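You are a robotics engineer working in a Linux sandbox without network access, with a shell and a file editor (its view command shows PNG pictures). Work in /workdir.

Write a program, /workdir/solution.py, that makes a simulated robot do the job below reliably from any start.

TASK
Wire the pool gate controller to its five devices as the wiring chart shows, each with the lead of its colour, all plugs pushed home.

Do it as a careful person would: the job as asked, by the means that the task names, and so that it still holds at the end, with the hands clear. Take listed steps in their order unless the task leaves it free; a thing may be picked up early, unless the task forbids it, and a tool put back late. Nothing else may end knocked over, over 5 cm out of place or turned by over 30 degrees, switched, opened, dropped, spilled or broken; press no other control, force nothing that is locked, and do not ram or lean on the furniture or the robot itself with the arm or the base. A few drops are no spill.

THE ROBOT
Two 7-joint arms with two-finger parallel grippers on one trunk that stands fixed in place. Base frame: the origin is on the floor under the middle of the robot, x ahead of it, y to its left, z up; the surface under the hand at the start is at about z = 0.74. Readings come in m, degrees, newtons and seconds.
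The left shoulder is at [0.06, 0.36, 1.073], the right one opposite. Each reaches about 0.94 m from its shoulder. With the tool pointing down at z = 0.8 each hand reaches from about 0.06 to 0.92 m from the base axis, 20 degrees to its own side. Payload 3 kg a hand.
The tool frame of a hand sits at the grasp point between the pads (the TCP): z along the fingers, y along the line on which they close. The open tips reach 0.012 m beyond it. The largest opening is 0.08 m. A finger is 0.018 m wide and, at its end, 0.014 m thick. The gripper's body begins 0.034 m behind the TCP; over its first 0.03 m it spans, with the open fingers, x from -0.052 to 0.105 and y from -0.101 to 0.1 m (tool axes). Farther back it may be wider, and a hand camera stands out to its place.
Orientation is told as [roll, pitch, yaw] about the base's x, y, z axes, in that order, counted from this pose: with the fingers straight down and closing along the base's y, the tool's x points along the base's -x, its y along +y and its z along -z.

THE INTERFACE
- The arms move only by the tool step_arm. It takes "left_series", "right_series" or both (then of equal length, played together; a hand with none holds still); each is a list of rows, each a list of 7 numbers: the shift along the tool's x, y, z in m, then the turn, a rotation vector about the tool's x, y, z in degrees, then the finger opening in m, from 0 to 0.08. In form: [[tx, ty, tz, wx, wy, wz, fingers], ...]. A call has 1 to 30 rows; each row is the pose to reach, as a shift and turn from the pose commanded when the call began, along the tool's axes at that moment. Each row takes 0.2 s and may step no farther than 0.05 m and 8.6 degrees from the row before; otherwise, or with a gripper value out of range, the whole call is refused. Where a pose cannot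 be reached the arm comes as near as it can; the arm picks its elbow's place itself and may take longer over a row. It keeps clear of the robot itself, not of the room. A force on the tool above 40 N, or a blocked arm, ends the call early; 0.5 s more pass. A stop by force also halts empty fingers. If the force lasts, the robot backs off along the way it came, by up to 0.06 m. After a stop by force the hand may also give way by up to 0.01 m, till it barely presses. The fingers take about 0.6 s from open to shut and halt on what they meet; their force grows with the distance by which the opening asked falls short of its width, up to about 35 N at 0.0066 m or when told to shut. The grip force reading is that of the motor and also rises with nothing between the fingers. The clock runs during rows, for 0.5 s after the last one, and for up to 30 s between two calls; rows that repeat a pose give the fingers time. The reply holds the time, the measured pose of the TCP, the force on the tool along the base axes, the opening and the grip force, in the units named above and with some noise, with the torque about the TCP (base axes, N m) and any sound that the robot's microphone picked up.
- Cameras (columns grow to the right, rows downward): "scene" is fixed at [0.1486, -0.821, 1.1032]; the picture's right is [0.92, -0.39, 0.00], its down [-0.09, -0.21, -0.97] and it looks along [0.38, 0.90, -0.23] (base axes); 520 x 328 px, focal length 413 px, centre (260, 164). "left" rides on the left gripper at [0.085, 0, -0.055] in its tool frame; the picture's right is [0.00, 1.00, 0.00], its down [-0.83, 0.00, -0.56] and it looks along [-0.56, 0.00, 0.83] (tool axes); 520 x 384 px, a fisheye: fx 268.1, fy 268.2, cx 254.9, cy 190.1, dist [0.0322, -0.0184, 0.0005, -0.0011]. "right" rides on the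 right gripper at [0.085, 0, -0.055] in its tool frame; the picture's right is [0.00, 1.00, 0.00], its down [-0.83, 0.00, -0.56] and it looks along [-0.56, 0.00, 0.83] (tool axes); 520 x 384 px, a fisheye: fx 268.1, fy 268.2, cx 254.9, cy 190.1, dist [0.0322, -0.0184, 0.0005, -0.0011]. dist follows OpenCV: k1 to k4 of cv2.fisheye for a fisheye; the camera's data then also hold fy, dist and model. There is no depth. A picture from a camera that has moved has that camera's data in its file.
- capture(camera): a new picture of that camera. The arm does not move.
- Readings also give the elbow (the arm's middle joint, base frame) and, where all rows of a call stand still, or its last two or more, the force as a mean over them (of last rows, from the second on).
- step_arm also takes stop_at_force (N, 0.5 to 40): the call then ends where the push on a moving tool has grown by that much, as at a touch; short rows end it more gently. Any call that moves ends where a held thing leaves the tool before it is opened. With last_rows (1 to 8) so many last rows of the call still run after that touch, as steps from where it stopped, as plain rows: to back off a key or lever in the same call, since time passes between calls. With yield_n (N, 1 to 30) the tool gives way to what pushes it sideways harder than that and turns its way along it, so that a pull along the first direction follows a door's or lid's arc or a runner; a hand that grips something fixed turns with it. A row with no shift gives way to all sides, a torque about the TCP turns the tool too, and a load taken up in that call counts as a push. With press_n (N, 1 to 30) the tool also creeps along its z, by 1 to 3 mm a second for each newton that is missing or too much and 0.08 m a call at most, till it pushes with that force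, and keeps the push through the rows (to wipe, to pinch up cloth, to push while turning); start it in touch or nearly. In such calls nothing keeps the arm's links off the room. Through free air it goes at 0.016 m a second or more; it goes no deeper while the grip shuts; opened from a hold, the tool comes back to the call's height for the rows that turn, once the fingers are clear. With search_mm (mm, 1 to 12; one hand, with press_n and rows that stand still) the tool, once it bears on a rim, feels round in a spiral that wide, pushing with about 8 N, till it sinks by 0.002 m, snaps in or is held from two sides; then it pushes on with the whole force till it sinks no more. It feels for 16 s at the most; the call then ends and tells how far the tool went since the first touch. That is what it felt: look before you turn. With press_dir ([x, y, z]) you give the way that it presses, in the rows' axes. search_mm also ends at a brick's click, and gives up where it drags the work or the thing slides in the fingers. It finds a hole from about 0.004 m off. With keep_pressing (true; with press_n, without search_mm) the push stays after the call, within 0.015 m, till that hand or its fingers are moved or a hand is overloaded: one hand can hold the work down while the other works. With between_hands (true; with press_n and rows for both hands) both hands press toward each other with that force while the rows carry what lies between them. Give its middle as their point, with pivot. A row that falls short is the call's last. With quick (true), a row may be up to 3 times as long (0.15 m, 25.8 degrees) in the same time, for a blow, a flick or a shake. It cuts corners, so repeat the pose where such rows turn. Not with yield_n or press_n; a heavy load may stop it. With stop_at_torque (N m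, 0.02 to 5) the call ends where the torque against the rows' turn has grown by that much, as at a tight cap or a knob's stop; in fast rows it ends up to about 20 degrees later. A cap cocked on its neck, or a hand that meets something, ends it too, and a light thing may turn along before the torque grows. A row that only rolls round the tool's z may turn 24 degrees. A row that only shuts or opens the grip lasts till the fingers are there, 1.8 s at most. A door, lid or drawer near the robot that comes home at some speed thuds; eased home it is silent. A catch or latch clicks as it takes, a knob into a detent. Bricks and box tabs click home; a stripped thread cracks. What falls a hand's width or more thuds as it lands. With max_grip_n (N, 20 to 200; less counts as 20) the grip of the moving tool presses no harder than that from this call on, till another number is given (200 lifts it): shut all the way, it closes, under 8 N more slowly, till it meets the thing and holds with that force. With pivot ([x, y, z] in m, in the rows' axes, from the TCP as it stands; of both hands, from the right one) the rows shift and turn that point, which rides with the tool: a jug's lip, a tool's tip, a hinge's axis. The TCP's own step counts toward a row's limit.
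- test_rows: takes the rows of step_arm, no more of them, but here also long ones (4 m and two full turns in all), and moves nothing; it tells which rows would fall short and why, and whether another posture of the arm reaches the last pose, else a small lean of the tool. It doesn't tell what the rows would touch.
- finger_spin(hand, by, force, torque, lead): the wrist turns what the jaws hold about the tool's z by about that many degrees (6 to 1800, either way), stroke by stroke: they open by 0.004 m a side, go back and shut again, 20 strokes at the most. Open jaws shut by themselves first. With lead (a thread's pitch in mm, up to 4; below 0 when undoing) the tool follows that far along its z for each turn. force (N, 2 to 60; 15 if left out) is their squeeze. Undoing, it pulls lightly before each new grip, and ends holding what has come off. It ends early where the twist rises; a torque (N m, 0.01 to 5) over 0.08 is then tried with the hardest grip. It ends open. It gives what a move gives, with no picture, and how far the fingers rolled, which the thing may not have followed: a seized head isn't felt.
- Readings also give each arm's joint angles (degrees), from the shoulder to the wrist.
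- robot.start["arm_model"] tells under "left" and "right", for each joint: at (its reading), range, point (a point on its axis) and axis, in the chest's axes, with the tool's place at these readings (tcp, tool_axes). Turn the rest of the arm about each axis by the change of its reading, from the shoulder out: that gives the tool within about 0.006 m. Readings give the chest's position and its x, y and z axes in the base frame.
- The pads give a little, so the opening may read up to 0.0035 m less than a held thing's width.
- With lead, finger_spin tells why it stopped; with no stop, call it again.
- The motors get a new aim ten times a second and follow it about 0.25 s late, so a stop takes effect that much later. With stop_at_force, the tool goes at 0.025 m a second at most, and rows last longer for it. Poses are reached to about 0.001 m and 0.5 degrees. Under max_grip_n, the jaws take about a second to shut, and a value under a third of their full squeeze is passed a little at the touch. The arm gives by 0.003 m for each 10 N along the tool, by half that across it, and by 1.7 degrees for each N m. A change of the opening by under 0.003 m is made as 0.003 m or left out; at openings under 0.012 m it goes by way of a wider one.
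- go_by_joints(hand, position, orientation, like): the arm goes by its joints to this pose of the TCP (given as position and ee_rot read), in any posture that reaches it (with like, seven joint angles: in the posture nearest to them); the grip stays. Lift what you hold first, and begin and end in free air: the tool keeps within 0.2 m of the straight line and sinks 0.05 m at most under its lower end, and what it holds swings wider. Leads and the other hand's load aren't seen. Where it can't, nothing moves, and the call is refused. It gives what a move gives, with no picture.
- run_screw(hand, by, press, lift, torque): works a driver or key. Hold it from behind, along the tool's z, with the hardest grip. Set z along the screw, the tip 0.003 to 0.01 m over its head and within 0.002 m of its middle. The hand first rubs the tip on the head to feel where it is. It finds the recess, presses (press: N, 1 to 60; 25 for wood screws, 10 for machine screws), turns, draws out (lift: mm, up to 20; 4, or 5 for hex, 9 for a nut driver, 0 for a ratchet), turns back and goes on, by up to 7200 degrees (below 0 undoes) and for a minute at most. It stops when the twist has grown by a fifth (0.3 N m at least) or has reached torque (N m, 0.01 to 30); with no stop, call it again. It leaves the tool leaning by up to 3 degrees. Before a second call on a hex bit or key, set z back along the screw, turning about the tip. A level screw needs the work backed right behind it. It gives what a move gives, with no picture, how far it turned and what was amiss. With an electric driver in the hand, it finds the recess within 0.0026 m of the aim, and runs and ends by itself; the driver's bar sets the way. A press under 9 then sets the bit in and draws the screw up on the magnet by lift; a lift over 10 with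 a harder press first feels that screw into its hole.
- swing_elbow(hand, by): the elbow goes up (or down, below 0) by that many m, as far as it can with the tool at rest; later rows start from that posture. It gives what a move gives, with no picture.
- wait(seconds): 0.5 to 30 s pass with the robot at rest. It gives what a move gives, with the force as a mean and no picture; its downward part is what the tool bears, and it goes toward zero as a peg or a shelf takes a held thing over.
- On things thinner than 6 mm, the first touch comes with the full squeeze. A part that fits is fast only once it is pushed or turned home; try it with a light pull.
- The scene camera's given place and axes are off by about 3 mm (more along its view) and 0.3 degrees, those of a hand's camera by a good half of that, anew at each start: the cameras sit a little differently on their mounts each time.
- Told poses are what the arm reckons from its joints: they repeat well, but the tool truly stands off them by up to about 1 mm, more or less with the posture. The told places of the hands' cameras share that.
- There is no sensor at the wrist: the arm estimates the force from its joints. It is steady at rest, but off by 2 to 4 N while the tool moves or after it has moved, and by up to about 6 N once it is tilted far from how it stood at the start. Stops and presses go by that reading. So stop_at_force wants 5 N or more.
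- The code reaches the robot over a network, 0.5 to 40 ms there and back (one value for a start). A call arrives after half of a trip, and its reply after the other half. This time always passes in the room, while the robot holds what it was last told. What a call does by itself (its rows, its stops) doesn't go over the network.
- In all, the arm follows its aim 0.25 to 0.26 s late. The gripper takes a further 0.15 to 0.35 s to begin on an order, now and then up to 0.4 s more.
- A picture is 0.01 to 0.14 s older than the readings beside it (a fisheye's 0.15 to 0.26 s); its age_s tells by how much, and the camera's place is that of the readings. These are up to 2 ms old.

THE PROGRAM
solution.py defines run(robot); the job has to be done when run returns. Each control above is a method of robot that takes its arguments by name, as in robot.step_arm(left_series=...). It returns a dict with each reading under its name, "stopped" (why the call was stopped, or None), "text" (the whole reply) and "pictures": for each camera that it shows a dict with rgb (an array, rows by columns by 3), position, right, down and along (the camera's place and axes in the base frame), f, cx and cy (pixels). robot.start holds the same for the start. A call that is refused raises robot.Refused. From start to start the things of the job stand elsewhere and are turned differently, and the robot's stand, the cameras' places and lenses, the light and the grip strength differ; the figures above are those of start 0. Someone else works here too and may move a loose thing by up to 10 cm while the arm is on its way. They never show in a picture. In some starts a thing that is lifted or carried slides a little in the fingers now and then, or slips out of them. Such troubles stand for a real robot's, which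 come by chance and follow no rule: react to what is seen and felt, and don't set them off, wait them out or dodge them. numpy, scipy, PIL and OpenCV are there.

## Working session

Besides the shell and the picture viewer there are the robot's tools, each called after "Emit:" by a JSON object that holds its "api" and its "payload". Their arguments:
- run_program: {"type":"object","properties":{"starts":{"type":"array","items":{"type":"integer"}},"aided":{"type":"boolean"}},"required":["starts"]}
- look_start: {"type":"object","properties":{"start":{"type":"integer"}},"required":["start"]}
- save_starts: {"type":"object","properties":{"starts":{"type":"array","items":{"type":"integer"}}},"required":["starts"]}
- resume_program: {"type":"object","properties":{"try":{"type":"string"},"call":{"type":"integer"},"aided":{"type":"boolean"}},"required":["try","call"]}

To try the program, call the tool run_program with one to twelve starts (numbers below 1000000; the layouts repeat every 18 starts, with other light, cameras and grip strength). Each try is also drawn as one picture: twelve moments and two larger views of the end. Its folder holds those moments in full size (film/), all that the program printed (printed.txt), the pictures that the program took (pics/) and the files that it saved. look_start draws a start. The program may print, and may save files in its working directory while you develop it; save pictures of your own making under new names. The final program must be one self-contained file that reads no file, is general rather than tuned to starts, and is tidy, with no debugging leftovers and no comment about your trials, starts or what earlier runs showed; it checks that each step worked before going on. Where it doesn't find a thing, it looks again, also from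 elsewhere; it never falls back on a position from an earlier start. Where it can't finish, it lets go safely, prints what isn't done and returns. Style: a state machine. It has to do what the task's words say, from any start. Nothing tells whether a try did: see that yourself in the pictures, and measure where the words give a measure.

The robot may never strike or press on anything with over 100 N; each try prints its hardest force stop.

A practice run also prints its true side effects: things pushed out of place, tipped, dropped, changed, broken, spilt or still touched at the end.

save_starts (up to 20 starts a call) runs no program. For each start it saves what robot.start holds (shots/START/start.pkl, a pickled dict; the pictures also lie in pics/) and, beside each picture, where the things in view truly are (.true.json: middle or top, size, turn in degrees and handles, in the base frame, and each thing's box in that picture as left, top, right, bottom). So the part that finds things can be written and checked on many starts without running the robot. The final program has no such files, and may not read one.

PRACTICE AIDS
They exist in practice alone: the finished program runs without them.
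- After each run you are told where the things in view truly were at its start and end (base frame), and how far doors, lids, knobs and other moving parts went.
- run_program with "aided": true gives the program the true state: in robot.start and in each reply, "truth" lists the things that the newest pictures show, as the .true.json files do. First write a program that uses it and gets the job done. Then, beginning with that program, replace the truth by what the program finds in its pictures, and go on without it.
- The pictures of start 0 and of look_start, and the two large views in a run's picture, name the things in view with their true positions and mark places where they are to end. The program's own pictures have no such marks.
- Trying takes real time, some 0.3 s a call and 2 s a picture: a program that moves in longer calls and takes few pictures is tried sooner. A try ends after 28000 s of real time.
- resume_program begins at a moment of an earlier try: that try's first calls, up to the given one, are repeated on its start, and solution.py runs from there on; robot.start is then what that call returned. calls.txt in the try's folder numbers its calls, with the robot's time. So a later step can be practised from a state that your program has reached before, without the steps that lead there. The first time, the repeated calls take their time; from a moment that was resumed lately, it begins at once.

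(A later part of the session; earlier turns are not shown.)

Emit:
{"api": "run_program", "payload": {"starts": [37,38,39,40,41,42,43,45,46,47,51,53]}}

```text
start 37: the program ran to its end; ended at 1422 s after 949 calls; force stops 0; side effects: none; picture: runs/027_start37/film.png
truly, at the start (base frame, m): blue gate lead middle [0.607, 0.048, 0.743]; blue plug middle [0.602, 0.333, 0.747], turned 0.0 degrees; blue plug middle [0.608, -0.237, 0.747], turned -176.0 degrees; red gate lead middle [0.73, -0.016, 0.743]; red plug middle [0.726, 0.27, 0.747], turned 1.0 degrees; red plug middle [0.735, -0.301, 0.747], turned -179.0 degrees; green gate lead middle [0.616, -0.082, 0.744]; green plug middle [0.547, 0.189, 0.747], turned 6.0 degrees; green plug middle [0.649, -0.362, 0.747], turned -177.0 degrees; orange gate lead middle [0.659, 0.04, 0.743]; orange plug middle [0.67, 0.325, 0.747], turned -3.0 degrees; orange plug middle [0.649, -0.246, 0.747], turned 178.0 degrees; yellow gate lead middle [0.639, 0.129, 0.744]; yellow plug middle [0.671, 0.415, 0.747], turned -13.0 degrees; yellow plug middle [0.573, -0.148, 0.747], turned 157.0 degrees
truly, at the end (base frame, m): blue gate lead middle [0.639, 0.042, 0.759]; blue plug middle [0.742, 0.215, 0.79], turned -90.0 degrees; blue plug middle [0.742, -0.09, 0.79], turned -90.0 degrees; red gate lead middle [0.625, 0.197, 0.763]; red plug middle [0.741, 0.335, 0.79], turned -90.0 degrees; red plug middle [0.607, -0.026, 0.753], turned 101.0 degrees; green gate lead middle [0.642, -0.099, 0.766]; green plug middle [0.743, 0.09, 0.79], turned -90.0 degrees; green plug middle [0.743, -0.21, 0.79], turned -90.0 degrees; orange gate lead middle [0.648, -0.11, 0.767]; orange plug middle [0.74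, -0.045, 0.791], turned -90.0 degrees; orange plug middle [0.741, -0.295, 0.79], turned -90.0 degrees; yellow gate lead middle [0.649, -0.151, 0.766]; yellow plug middle [0.742, 0.001, 0.79], turned -91.0 degrees; yellow plug middle [0.742, -0.374, 0.79], turned -93.0 degrees
take: the plug is not where it seemed to be
Not plugged in: red lead at POWER
actions 28 calls 949 clock 1422.3

start 38: the program ran to its end; ended at 1168 s after 787 calls; force stops 0; side effects: none; picture: runs/027_start38/film.png
truly, at the start (base frame, m): blue gate lead middle [0.681, 0.042, 0.743]; blue plug middle [0.679, 0.33, 0.747], turned 0.0 degrees; blue plug middle [0.682, -0.245, 0.747], turned -180.0 degrees; red gate lead middle [0.639, -0.074, 0.743]; red plug middle [0.63, 0.212, 0.747], turned 2.0 degrees; red plug middle [0.649, -0.36, 0.747], turned -178.0 degrees; green gate lead middle [0.491, -0.079, 0.743]; green plug middle [0.467, 0.208, 0.747], turned 5.0 degrees; green plug middle [0.516, -0.366, 0.747], turned -175.0 degrees; orange gate lead middle [0.579, -0.032, 0.743]; orange plug middle [0.586, 0.254, 0.747], turned -1.0 degrees; orange plug middle [0.572, -0.318, 0.747], turned 179.0 degrees; yellow gate lead middle [0.511, 0.088, 0.743]; yellow plug middle [0.528, 0.375, 0.747], turned -4.0 degrees; yellow plug middle [0.479, -0.197, 0.748], turned 169.0 degrees
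truly, at the end (base frame, m): blue gate lead middle [0.59, 0.089, 0.766]; blue plug middle [0.692, 0.215, 0.79], turned -90.0 degrees; blue plug middle [0.692, -0.089, 0.79], turned -91.0 degrees; red gate lead middle [0.567, 0.181, 0.756]; red plug middle [0.691, 0.335, 0.79], turned -90.0 degrees; red plug middle [0.691, 0.045, 0.79], turned -90.0 degrees; green gate lead middle [0.566, -0.053, 0.756]; green plug middle [0.693, 0.09, 0.79], turned -90.0 degrees; green plug middle [0.693, -0.21, 0.79], turned -90.0 degrees; orange gate lead middle [0.599, -0.108, 0.761]; orange plug middle [0.691, -0.044, 0.79], turned -91.0 degrees; orange plug middle [0.691, -0.295, 0.79], turned -91.0 degrees; yellow gate lead middle [0.592, -0.157, 0.763]; yellow plug middle [0.692, 0.0, 0.79], turned -90.0 degrees; yellow plug middle [0.693, -0.374, 0.79], turned -90.0 degrees
reseat: the jaws closed on nothing
lay: no free spot for the plug
All ten plugs are home.
actions 23 calls 787 clock 1168.4

start 39: the program ran to its end; ended at 1199 s after 770 calls; force stops 0; side effects: none; picture: runs/027_start39/film.png
truly, at the start (base frame, m): blue gate lead middle [0.725, 0.032, 0.744]; blue plug middle [0.716, 0.318, 0.747], turned 3.0 degrees; blue plug middle [0.717, -0.252, 0.747], turned -173.0 degrees; red gate lead middle [0.665, -0.056, 0.744]; red plug middle [0.695, 0.228, 0.748], turned -5.0 degrees; red plug middle [0.636, -0.34, 0.747], turned 174.0 degrees; green gate lead middle [0.546, -0.088, 0.743]; green plug middle [0.518, 0.199, 0.747], turned 6.0 degrees; green plug middle [0.577, -0.374, 0.747], turned -174.0 degrees; orange gate lead middle [0.719, 0.104, 0.745]; orange plug middle [0.696, 0.387, 0.747], turned 3.0 degrees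; orange plug middle [0.734, -0.18, 0.747], turned -179.0 degrees; yellow gate lead middle [0.679, 0.217, 0.743]; yellow plug middle [0.629, 0.5, 0.747], turned 10.0 degrees; yellow plug middle [0.743, -0.061, 0.75], turned -166.0 degrees
truly, at the end (base frame, m): blue gate lead middle [0.649, 0.166, 0.768]; blue plug middle [0.742, 0.266, 0.79], turned -92.0 degrees; blue plug middle [0.743, -0.039, 0.79], turned -90.0 degrees; red gate lead middle [0.61, 0.24, 0.759]; red plug middle [0.741, 0.385, 0.79], turned -90.0 degrees; red plug middle [0.741, 0.095, 0.79], turned -90.0 degrees; green gate lead middle [0.638, -0.04, 0.764]; green plug middle [0.743, 0.14, 0.79], turned -90.0 degrees; green plug middle [0.743, -0.16, 0.79], turned -90.0 degrees; orange gate lead middle [0.607, -0.109, 0.757]; orange plug middle [0.741, 0.005, 0.79], turned -90.0 degrees; orange plug middle [0.741, -0.245, 0.79], turned -90.0 degrees; yellow gate lead middle [0.677, -0.108, 0.782]; yellow plug middle [0.742, 0.05, 0.79], turned -91.0 degrees; yellow plug middle [0.743, -0.324, 0.79], turned -90.0 degrees
stretch: the plug did not come along
All ten plugs are home.
actions 24 calls 770 clock 1199.0

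start 40: the program ran to its end; ended at 942 s after 624 calls; force stops 1, the hardest at 40 N; side effects: none; picture: runs/027_start40/film.png
truly, at the start (base frame, m): blue gate lead middle [0.631, 0.15, 0.743]; blue plug middle [0.602, 0.436, 0.747], turned 6.0 degrees; blue plug middle [0.661, -0.136, 0.747], turned -174.0 degrees; red gate lead middle [0.607, -0.069, 0.744]; red plug middle [0.657, 0.21, 0.747], turned -3.0 degrees; red plug middle [0.538, -0.343, 0.747], turned 174.0 degrees; green gate lead middle [0.592, -0.11, 0.744]; green plug middle [0.571, 0.176, 0.747], turned 1.0 degrees; green plug middle [0.628, -0.396, 0.747], turned -174.0 degrees; orange gate lead middle [0.591, 0.021, 0.744]; orange plug middle [0.633, 0.302, 0.748], turned -8.0 degrees; orange plug middle [0.562, -0.26, 0.747], turned -175.0 degrees; yellow gate lead middle [0.509, 0.094, 0.743]; yellow plug middle [0.496, 0.381, 0.747], turned 3.0 degrees; yellow plug middle [0.521, -0.193, 0.747], turned -177.0 degrees
truly, at the end (base frame, m): blue gate lead middle [0.602, 0.039, 0.758]; blue plug middle [0.692, 0.215, 0.79], turned -90.0 degrees; blue plug middle [0.692, -0.09, 0.79], turned -90.0 degrees; red gate lead middle [0.559, 0.191, 0.758]; red plug middle [0.691, 0.335, 0.79], turned -90.0 degrees; red plug middle [0.691, 0.045, 0.79], turned -89.0 degrees; green gate lead middle [0.566, -0.069, 0.76]; green plug middle [0.693, 0.09, 0.79], turned -90.0 degrees; green plug middle [0.693, -0.21, 0.79], turned -90.0 degrees; orange gate lead middle [0.582, -0.119, 0.762]; orange plug middle [0.69, -0.044, 0.791], turned -91.0 degrees; orange plug middle [0.691, -0.295, 0.79], turned -90.0 degrees; yellow gate lead middle [0.576, -0.188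, 0.761]; yellow plug middle [0.692, 0.0, 0.79], turned -90.0 degrees; yellow plug middle [0.693, -0.375, 0.79], turned -90.0 degrees
All ten plugs are home.
actions 16 calls 624 clock 942.4

start 41: the program ran to its end; ended at 1120 s after 766 calls; force stops 1, the hardest at 40 N; side effects: none; picture: runs/027_start41/film.png
truly, at the start (base frame, m): blue gate lead middle [0.458, 0.105, 0.743]; blue plug middle [0.456, 0.393, 0.747], turned 0.0 degrees; blue plug middle [0.46, -0.182, 0.747], turned -180.0 degrees; red gate lead middle [0.547, -0.028, 0.743]; red plug middle [0.572, 0.256, 0.747], turned -6.0 degrees; red plug middle [0.511, -0.31, 0.747], turned 174.0 degrees; green gate lead middle [0.397, -0.022, 0.744]; green plug middle [0.411, 0.263, 0.749], turned -8.0 degrees; green plug middle [0.397, -0.31, 0.747], turned 179.0 degrees; orange gate lead middle [0.534, 0.12, 0.743]; orange plug middle [0.516, 0.405, 0.747], turned 3.0 degrees; orange plug middle [0.559, -0.165, 0.748], turned -177.0 degrees; yellow gate lead middle [0.401, 0.115, 0.743]; yellow plug middle [0.38, 0.401, 0.747], turned 5.0 degrees; yellow plug middle [0.422, -0.171, 0.747], turned -174.0 degrees
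truly, at the end (base frame, m): blue gate lead middle [0.499, 0.095, 0.795]; blue plug middle [0.592, 0.265, 0.79], turned -90.0 degrees; blue plug middle [0.593, -0.04, 0.79], turned -90.0 degrees; red gate lead middle [0.466, 0.216, 0.759]; red plug middle [0.591, 0.385, 0.79], turned -90.0 degrees; red plug middle [0.591, 0.095, 0.79], turned -90.0 degrees; green gate lead middle [0.493, -0.016, 0.758]; green plug middle [0.593, 0.14, 0.79], turned -90.0 degrees; green plug middle [0.593, -0.16, 0.79], turned -90.0 degrees; orange gate lead middle [0.5, -0.053, 0.765]; orange plug middle [0.591, 0.005, 0.79], turned -90.0 degrees; orange plug middle [0.591, -0.245, 0.79], turned -90.0 degrees; yellow gate lead middle [0.532, -0.111, 0.782]; yellow plug middle [0.592, 0.05, 0.79], turned -90.0 degrees; yellow plug middle [0.592, -0.325, 0.79], turned -90.0 degrees
grasp: the jaws closed on nothing
All ten plugs are home.
actions 21 calls 766 clock 1120.1

start 42: the program ran to its end; ended at 969 s after 621 calls; force stops 0; side effects: none; picture: runs/027_start42/film.png
truly, at the start (base frame, m): blue gate lead middle [0.551, 0.268, 0.746]; blue plug middle [0.577, 0.552, 0.747], turned 33.0 degrees; blue plug middle [0.566, -0.018, 0.747], turned -177.0 degrees; red gate lead middle [0.605, 0.161, 0.743]; red plug middle [0.602, 0.444, 0.747], turned 5.0 degrees; red plug middle [0.583, -0.119, 0.747], turned -179.0 degrees; green gate lead middle [0.425, 0.219, 0.743]; green plug middle [0.437, 0.507, 0.747], turned -2.0 degrees; green plug middle [0.414, -0.069, 0.747], turned 178.0 degrees; orange gate lead middle [0.56, 0.187, 0.745]; orange plug middle [0.472, 0.336, 0.747], turned 100.0 degrees; orange plug middle [0.638, -0.021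, 0.748], turned -136.0 degrees; yellow gate lead middle [0.52, 0.152, 0.744]; yellow plug middle [0.584, 0.427, 0.747], turned -11.0 degrees; yellow plug middle [0.475, -0.127, 0.747], turned 173.0 degrees
truly, at the end (base frame, m): blue gate lead middle [0.529, 0.2, 0.764]; blue plug middle [0.642, 0.365, 0.79], turned 90.0 degrees; blue plug middle [0.642, 0.06, 0.79], turned 90.0 degrees; red gate lead middle [0.515, 0.314, 0.76]; red plug middle [0.641, 0.195, 0.79], turned -90.0 degrees; green gate lead middle [0.542, 0.106, 0.764]; green plug middle [0.643, 0.24, 0.79], turned -90.0 degrees; green plug middle [0.643, -0.06, 0.79], turned -90.0 degrees; orange gate lead middle [0.526, -0.001, 0.757]; orange plug middle [0.641, 0.105, 0.79], turned -91.0 degrees; orange plug middle [0.641, -0.145, 0.79], turned -90.0 degrees; yellow gate lead middle [0.536, -0.016, 0.761]; yellow plug middle [0.642, 0.15, 0.79], turned -90.0 degrees; yellow plug middle [0.642, -0.225, 0.79], turned -90.0 degrees
All ten plugs are home.
actions 16 calls 621 clock 969.2

start 43: the program ran to its end; ended at 950 s after 632 calls; force stops 0; side effects: none; picture: runs/027_start43/film.png
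truly, at the start (base frame, m): blue gate lead middle [0.599, 0.211, 0.743]; blue plug middle [0.64, 0.496, 0.747], turned -12.0 degrees; blue plug middle [0.559, -0.074, 0.747], turned 169.0 degrees; red gate lead middle [0.643, 0.105, 0.743]; red plug middle [0.636, 0.391, 0.747], turned 2.0 degrees; red plug middle [0.651, -0.18, 0.747], turned -178.0 degrees; green gate lead middle [0.497, 0.068, 0.743]; green plug middle [0.471, 0.354, 0.747], turned 5.0 degrees; green plug middle [0.524, -0.219, 0.747], turned -175.0 degrees; orange gate lead middle [0.575, 0.133, 0.743]; orange plug middle [0.584, 0.418, 0.747], turned -2.0 degrees; orange plug middle [0.566, -0.153, 0.747], turned 175.0 degrees; yellow gate lead middle [0.547, 0.269, 0.743]; yellow plug middle [0.579, 0.555, 0.747], turned -6.0 degrees; yellow plug middle [0.515, -0.016, 0.747], turned 174.0 degrees
truly, at the end (base frame, m): blue gate lead middle [0.59, 0.249, 0.772]; blue plug middle [0.692, 0.365, 0.79], turned -90.0 degrees; blue plug middle [0.692, 0.061, 0.79], turned -94.0 degrees; red gate lead middle [0.559, 0.333, 0.766]; red plug middle [0.691, 0.195, 0.79], turned 162.0 degrees; green gate lead middle [0.568, 0.077, 0.758]; green plug middle [0.693, 0.24, 0.79], turned -90.0 degrees; green plug middle [0.693, -0.06, 0.79], turned -90.0 degrees; orange gate lead middle [0.563, -0.001, 0.757]; orange plug middle [0.691, 0.105, 0.79], turned -90.0 degrees; orange plug middle [0.691, -0.145, 0.79], turned -90.0 degrees; yellow gate lead middle [0.578, -0.03, 0.762]; yellow plug middle [0.692, 0.15, 0.79], turned -90.0 degrees; yellow plug middle [0.692, -0.225, 0.79], turned -90.0 degrees
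All ten plugs are home.
actions 19 calls 632 clock 950.4

start 45: the program ran to its end; ended at 1157 s after 738 calls; force stops 2, the hardest at 41 N; side effects: none; picture: runs/027_start45/film.png
truly, at the start (base frame, m): blue gate lead middle [0.609, 0.024, 0.744]; blue plug middle [0.586, 0.31, 0.747], turned -5.0 degrees; blue plug middle [0.639, -0.262, 0.747], turned -175.0 degrees; red gate lead middle [0.68, -0.075, 0.743]; red plug middle [0.646, 0.209, 0.748], turned 18.0 degrees; red plug middle [0.684, -0.36, 0.747], turned 179.0 degrees; green gate lead middle [0.529, -0.025, 0.743]; green plug middle [0.531, 0.263, 0.747], turned 0.0 degrees; green plug middle [0.527, -0.313, 0.747], turned 180.0 degrees; orange gate lead middle [0.688, 0.213, 0.743]; orange plug middle [0.735, 0.494, 0.747], turned -10.0 degrees; orange plug middle [0.668, -0.07, 0.747], turned -177.0 degrees; yellow gate lead middle [0.596, 0.11, 0.743]; yellow plug middle [0.616, 0.396, 0.747], turned -3.0 degrees; yellow plug middle [0.574, -0.176, 0.747], turned 176.0 degrees
truly, at the end (base frame, m): blue gate lead middle [0.635, 0.102, 0.76]; blue plug middle [0.742, 0.265, 0.79], turned -90.0 degrees; blue plug middle [0.742, -0.04, 0.79], turned -89.0 degrees; red gate lead middle [0.579, 0.24, 0.763]; red plug middle [0.619, 0.019, 0.757], turned 163.0 degrees; green gate lead middle [0.639, 0.009, 0.763]; green plug middle [0.743, 0.14, 0.79], turned -90.0 degrees; green plug middle [0.743, -0.16, 0.79], turned -90.0 degrees; orange gate lead middle [0.642, -0.073, 0.767]; orange plug middle [0.741, 0.005, 0.79], turned -90.0 degrees; orange plug middle [0.741, -0.245, 0.79], turned -90.0 degrees; yellow gate lead middle [0.646, -0.107,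 0.768]; yellow plug middle [0.742, 0.05, 0.79], turned 90.0 degrees; yellow plug middle [0.742, -0.324, 0.79], turned -91.0 degrees
take: no way down to the place
Not plugged in: red lead at POWER
actions 26 calls 738 clock 1156.8

start 46: the program ran to its end; ended at 1009 s after 672 calls; force stops 0; side effects: none; picture: runs/027_start46/film.png
truly, at the start (base frame, m): blue gate lead middle [0.503, 0.146, 0.743]; blue plug middle [0.503, 0.433, 0.747], turned 0.0 degrees; blue plug middle [0.481, -0.14, 0.747], turned 169.0 degrees; red gate lead middle [0.55, 0.036, 0.743]; red plug middle [0.581, 0.319, 0.747], turned -3.0 degrees; red plug middle [0.507, -0.245, 0.747], turned 173.0 degrees; green gate lead middle [0.429, 0.007, 0.743]; green plug middle [0.433, 0.295, 0.747], turned -1.0 degrees; green plug middle [0.427, -0.281, 0.747], turned 179.0 degrees; orange gate lead middle [0.544, 0.171, 0.744]; orange plug middle [0.55, 0.453, 0.747], turned 1.0 degrees; orange plug middle [0.565, -0.108, 0.748], turned -173.0 degrees; yellow gate lead middle [0.448, 0.124, 0.743]; yellow plug middle [0.44, 0.411, 0.747], turned 2.0 degrees; yellow plug middle [0.456, -0.164, 0.747], turned -178.0 degrees
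truly, at the end (base frame, m): blue gate lead middle [0.524, 0.085, 0.759]; blue plug middle [0.642, 0.265, 0.79], turned -90.0 degrees; blue plug middle [0.642, -0.04, 0.79], turned -90.0 degrees; red gate lead middle [0.513, 0.26, 0.759]; red plug middle [0.641, 0.095, 0.79], turned -116.0 degrees; green gate lead middle [0.518, -0.016, 0.759]; green plug middle [0.643, 0.14, 0.79], turned -90.0 degrees; green plug middle [0.643, -0.16, 0.79], turned -90.0 degrees; orange gate lead middle [0.533, -0.059, 0.768]; orange plug middle [0.64, 0.005, 0.79], turned -90.0 degrees; orange plug middle [0.641, -0.245, 0.79], turned -90.0 degrees; yellow gate lead middle [0.524, -0.133, 0.762]; yellow plug middle [0.642, 0.05, 0.789], turned -90.0 degrees; yellow plug middle [0.642, -0.324, 0.79], turned -94.0 degrees
All ten plugs are home.
actions 17 calls 672 clock 1009.0

start 47: the program ran to its end; ended at 1420 s after 935 calls; force stops 0; side effects: none; picture: runs/027_start47/film.png
truly, at the start (base frame, m): blue gate lead middle [0.755, 0.175, 0.743]; blue plug middle [0.751, 0.463, 0.747], turned 1.0 degrees; blue plug middle [0.758, -0.112, 0.747], turned -179.0 degrees; red gate lead middle [0.725, 0.0, 0.743]; red plug middle [0.723, 0.286, 0.747], turned 1.0 degrees; red plug middle [0.728, -0.285, 0.747], turned -179.0 degrees; green gate lead middle [0.662, -0.013, 0.743]; green plug middle [0.677, 0.274, 0.747], turned -2.0 degrees; green plug middle [0.649, -0.301, 0.747], turned 177.0 degrees; orange gate lead middle [0.687, 0.224, 0.743]; orange plug middle [0.663, 0.508, 0.747], turned 5.0 degrees; orange plug middle [0.71, -0.061, 0.747], turned -175.0 degrees; yellow gate lead middle [0.621, 0.114, 0.743]; yellow plug middle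 [0.634, 0.401, 0.747], turned -3.0 degrees; yellow plug middle [0.607, -0.173, 0.747], turned 177.0 degrees
truly, at the end (base frame, m): blue gate lead middle [0.693, 0.148, 0.758]; blue plug middle [0.792, 0.315, 0.79], turned -90.0 degrees; blue plug middle [0.792, 0.01, 0.79], turned -90.0 degrees; red gate lead middle [0.661, 0.279, 0.759]; red plug middle [0.79, 0.145, 0.791], turned -90.0 degrees; green gate lead middle [0.672, 0.024, 0.759]; green plug middle [0.793, 0.19, 0.79], turned -90.0 degrees; green plug middle [0.793, -0.11, 0.79], turned -90.0 degrees; orange gate lead middle [0.666, -0.033, 0.762]; orange plug middle [0.791, 0.056, 0.79], turned -92.0 degrees; orange plug middle [0.791, -0.195, 0.79], turned -90.0 degrees; yellow gate lead middle [0.677, -0.084, 0.761]; yellow plug middle [0.792, 0.1, 0.79], turned -90.0 degrees; yellow plug middle [0.792, -0.275, 0.79], turned -90.0 degrees
carry: the plug did not come along
All ten plugs are home.
actions 24 calls 935 clock 1419.8

start 51: the program ran to its end; ended at 1217 s after 822 calls; force stops 0; side effects: none; picture: runs/027_start51/film.png
truly, at the start (base frame, m): blue gate lead middle [0.598, 0.113, 0.743]; blue plug middle [0.638, 0.397, 0.748], turned -17.0 degrees; blue plug middle [0.575, -0.174, 0.747], turned 175.0 degrees; red gate lead middle [0.682, 0.084, 0.743]; red plug middle [0.713, 0.368, 0.747], turned -6.0 degrees; red plug middle [0.651, -0.2, 0.747], turned 174.0 degrees; green gate lead middle [0.536, 0.128, 0.743]; green plug middle [0.547, 0.416, 0.747], turned -2.0 degrees; green plug middle [0.527, -0.16, 0.747], turned 178.0 degrees; orange gate lead middle [0.617, 0.22, 0.743]; orange plug middle [0.61, 0.505, 0.747], turned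 -1.0 degrees; orange plug middle [0.625, -0.066, 0.747], turned -179.0 degrees; yellow gate lead middle [0.654, 0.283, 0.743]; yellow plug middle [0.65, 0.571, 0.747], turned 1.0 degrees; yellow plug middle [0.657, -0.004, 0.747], turned -179.0 degrees
truly, at the end (base frame, m): blue gate lead middle [0.614, 0.199, 0.76]; blue plug middle [0.742, 0.365, 0.79], turned -90.0 degrees; blue plug middle [0.742, 0.06, 0.79], turned -90.0 degrees; red gate lead middle [0.61, 0.333, 0.758]; red plug middle [0.741, 0.485, 0.79], turned -90.0 degrees; red plug middle [0.74, 0.195, 0.789], turned -90.0 degrees; green gate lead middle [0.634, 0.076, 0.757]; green plug middle [0.743, 0.24, 0.79], turned -90.0 degrees; green plug middle [0.743, -0.06, 0.79], turned -90.0 degrees; orange gate lead middle [0.616, 0.015, 0.764]; orange plug middle [0.741, 0.105, 0.79], turned -90.0 degrees; orange plug middle [0.741, -0.145, 0.79], turned -75.0 degrees; yellow gate lead middle [0.651, -0.024, 0.764]; yellow plug middle [0.742, 0.15, 0.79], turned -89.0 degrees; yellow plug middle [0.743, -0.225, 0.79], turned -90.0 degrees
grasp: a finger came down on something
take: the plug is not where it seemed to be
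take: the plug is not where it seemed to be
All ten plugs are home.
actions 24 calls 822 clock 1217.1

start 53: the program ran to its end; ended at 1466 s after 944 calls; force stops 0; side effects: none; picture: runs/027_start53/film.png
truly, at the start (base frame, m): blue gate lead middle [0.483, 0.046, 0.743]; blue plug middle [0.493, 0.323, 0.747], turned -24.0 degrees; blue plug middle [0.505, -0.237, 0.747], turned 180.0 degrees; red gate lead middle [0.633, 0.127, 0.743]; red plug middle [0.642, 0.413, 0.747], turned -2.0 degrees; red plug middle [0.626, -0.158, 0.747], turned 178.0 degrees; green gate lead middle [0.416, -0.012, 0.743]; green plug middle [0.425, 0.276, 0.747], turned -2.0 degrees; green plug middle [0.408, -0.3, 0.747], turned 178.0 degrees; orange gate lead middle [0.564, 0.14, 0.743]; orange plug middle [0.599, 0.423, 0.747], turned -7.0 degrees; orange plug middle [0.528, -0.144, 0.747], turned 173.0 degrees; yellow gate lead middle [0.494, 0.197, 0.744]; yellow plug middle [0.521, 0.482, 0.747], turned -5.0 degrees; yellow plug middle [0.485, -0.088, 0.747], turned 180.0 degrees
truly, at the end (base frame, m): blue gate lead middle [0.514, 0.101, 0.76]; blue plug middle [0.642, 0.265, 0.79], turned -90.0 degrees; blue plug middle [0.642, -0.04, 0.79], turned -90.0 degrees; red gate lead middle [0.511, 0.246, 0.759]; red plug middle [0.64, 0.095, 0.791], turned -91.0 degrees; green gate lead middle [0.522, -0.026, 0.759]; green plug middle [0.643, 0.14, 0.79], turned -90.0 degrees; green plug middle [0.643, -0.16, 0.79], turned -90.0 degrees; orange gate lead middle [0.524, -0.077, 0.763]; orange plug middle [0.64, 0.005, 0.791], turned -90.0 degrees; orange plug middle [0.641, -0.245, 0.79], turned -90.0 degrees; yellow gate lead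 middle [0.535, -0.113, 0.767]; yellow plug middle [0.642, 0.05, 0.79], turned -90.0 degrees; yellow plug middle [0.643, -0.325, 0.79], turned -90.0 degrees
carry: the plug did not come along
grasp: the jaws closed on more than the lead
stretch: the plug did not come along
All ten plugs are home.
actions 29 calls 944 clock 1465.9
```

```bash
cd /workdir && cp -r src src_027 && for s in 37 45; do echo == $s; python st.py 027_start$s; done
```

```text
== 37
42#0 move l yellow>NETWORK at[-84, 413] y79 reach47 hy59 o18 c0.5 |46 replan 4.5
46#1 move l yellow>NETWORK at[-84, 413] y77 reach-4 hy-103 c0.7 |57 laid [-141. 424.] -80
72#2 move l orange>STRIKE at[-85, 325] y85 reach59 hy38 c0.7 |76 replan 2.6
76#3 rake left
95#4 move r green>exit at[-105, -361] y-85 reach-4 hy-77 o32 c0.4 |105 laid [-186. -352.] -80
120#5 move r orange>gate at[-106, -247] y-91 reach47 hy-71 o18 c0.5 |130 laid [-192. -154.] -100
144#6 move l red>psu at[-38, 267] y70 reach71 hy25 l42 c0.8 |154 laid [-175. 202.] 100
168#7 move l orange>STRIKE at[-86, 329] y83 reach59 hy55 o18 c0.6 |178 laid [-205. 262.] 100
192#8 rake right
211#9 move r red>POWER at[-30, -271] y-57 reach59 hy-47 o14 c0.4 |221 laid [-160. -242.] -100
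235#10 IN r green>exit at[-184, -364] y-84 c0.0 |249 [3.6 -0.4 -4.6] |P[-11.7 0.2 0.3] |256 ease 5 back_off |260 |P[-11.8 1.3 0.5] |267 ease 5 back_off |272 laid [-118. -177.] -20
287#11 IN r orange>gate at[-209, -220] y-103 g6 c0.4 |301 S g-0.1 =1
322#12 IN r yellow>net at[-179, -146] y-105 g6 c0.4 |336 S g-0.1 =2
358#13 IN l blue>card at[-157, 333] y88 c0.0 |372 S g0.3 =3
393#14 IN l yellow>NETWORK at[-144, 137] y82 g6 c0.4 |407 |P[-10. -0.2 -0.5] |414 ease 5 S g0.5 =4
430#15 IN r blue>READER at[-142, -227] y-90 g6 c1.0 |444 |P[-12.5 8.7 -2.5] search |451 |P[-14.7 3. -1.9] search |459 laid [-184. -92.] -100
473#16 IN r blue>READER at[-169, -117] y-93 g6 c0.4 |487 |P[-6.2 -1.7 -3.5] search |492 ease 2 S g-0.2 =5
528#17 IN r green>exit at[-141, -79] y58 g6 c0.8 doubt red |543 |P[-11.4 0.1 -0.1] |550 ease 5 back_off |554 |P[-11. -0.1 -0.5] |561 ease 5 gNone =5
604#18 IN r green>exit at[-58, -169] y15 c0.0 doubt red |619 |P[-7.7 -0.7 1.2] |625 ease 4 S g0.3 =6
662#19 move l green>EXIT at[-211, 186] y80 reach47 hy75 o14 c0.4 doubt red |672 laid [-133. 154.] 80
706#20 IN l green>EXIT at[-127, 199] y83 g6 c0.3 doubt red |720 S g0.2 =7
760#21 move l orange>STRIKE at[-194, 204] y102 reach-4 hy110 o32 c0.4 doubt red |770 laid [-201. 124.] 100
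804#22 IN l orange>STRIKE at[-208, 153] y118 c0.0 doubt red |818 |P[-6.9 0. 0.6] |823 ease 3 S g-0.5 =8
864#23 IN l red>psu at[-164, 188] y88 c0.0 doubt red |877 stretched |880 S g0.1 =9
901#24 move l red>POWER at[-148, -28] y-109 reach191 hy-19 c3.0 |906 replan None
906#25 move r red>POWER at[-148, -28] y-109 reach-4 hy71 g6 c5.0 doubt red |914 ! take is not where it seemed to be
947#26 finish doubt red
== 45
41#0 move l red>psu at[-108, 158] y109 l15 c0.4 |51 laid [-184. 152.] 100
64#1 move l orange>STRIKE at[-20, 444] y79 hy-101 c0.5 |66 ! take no way down to the place
77#2 move r red>POWER at[-71, -388] y-90 reach71 hy-35 c0.8 |87 laid [-160. -322.] -100
101#3 move r orange>gate at[-101, -122] y-98 hy66 g6 o35 c1.3 |112 laid [-199. -92.] 80
127#4 move l orange>STRIKE at[-22, 430] y80 reach71 hy20 o29 c0.9 |137 laid [-128. 350.] 100
150#5 IN r green>exit at[-227, -361] y-90 c0.0 |164 S g-0.1 =1
185#6 IN r orange>gate at[-206, -117] y-120 c0.0 |199 S g-0.5 =2
220#7 IN r yellow>net at[-181, -261] y-97 c0.0 |234 |P[-10.1 -0. -0.3] |241 ease 5 S g-0.6 =3
259#8 move r blue>READER at[-115, -311] y-85 reach71 hy-57 o18 c2.6 |269 laid [-173. -230.] -100
283#9 IN r blue>READER at[-103, -310] y-66 hy-74 g6 o32 c1.2 |287 replan None
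287#10 IN l blue>card at[-189, 256] y98 c0.0 |303 S g-0.1 =4
343#11 move r blue>READER at[-108, -291] y-73 reach71 hy-73 l42 o14 c2.5 doubt blue |347 replan None
347#12 move l green>EXIT at[-224, 198] y86 reach59 hy73 o14 c0.4 |359 laid [-165. 162.] 80
392#13 move r blue>READER at[-109, -287] y-76 reach83 hy-76 o14 c2.5 |402 laid [-205. -142.] -100
416#14 IN l green>EXIT at[-161, 227] y86 c0.0 |430 |P[-8.8 -0.8 -0.8] |437 ease 5 S g-0.6 =5
452#15 IN l yellow>NETWORK at[-161, 124] y89 g6 c0.4 |467 [8.1 1.3 -3.7] |P[-10.6 4. -4.3] search |475 ease 5 back_off |479 |P[-1.7 0.3 -0. ] |486 ease 5 gNone =5
507#16 move l yellow>NETWORK at[-25, 15] y-7 reach47 hy-7 o14 c0.4 |519 laid [-177. 14.] 100
532#17 IN r blue>READER at[-205, -236] y-92 c0.0 |546 |P[-9.7 0.5 -0.1] |553 ease 5 S g0.2 =6
569#18 IN l orange>STRIKE at[-130, 154] y79 hy95 g6 o35 c1.2 |573 replan None
573#19 move l orange>STRIKE at[-130, 153] y79 hy-101 g6 c2.0 |585 laid [-201. 112.] -100
598#20 IN l orange>STRIKE at[-196, 128] y75 g6 o22 c0.4 |612 S g-0.1 =7
637#21 IN l yellow>NETWORK at[-209, 89] y122 c0.0 |651 [-0.3 0.5 -2.2] turn_over |671 |P[-6.1 -0.8 0.4] |678 ease 5 S g-0.2 =8
693#22 IN l red>psu at[-247, 170] y121 c0.0 |706 stretched |709 S g-0.2 =9
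729#23 move l red>POWER at[-133, -28] y-93 reach119 hy-48 o14 c2.0 |734 replan None
734#24 finish
```

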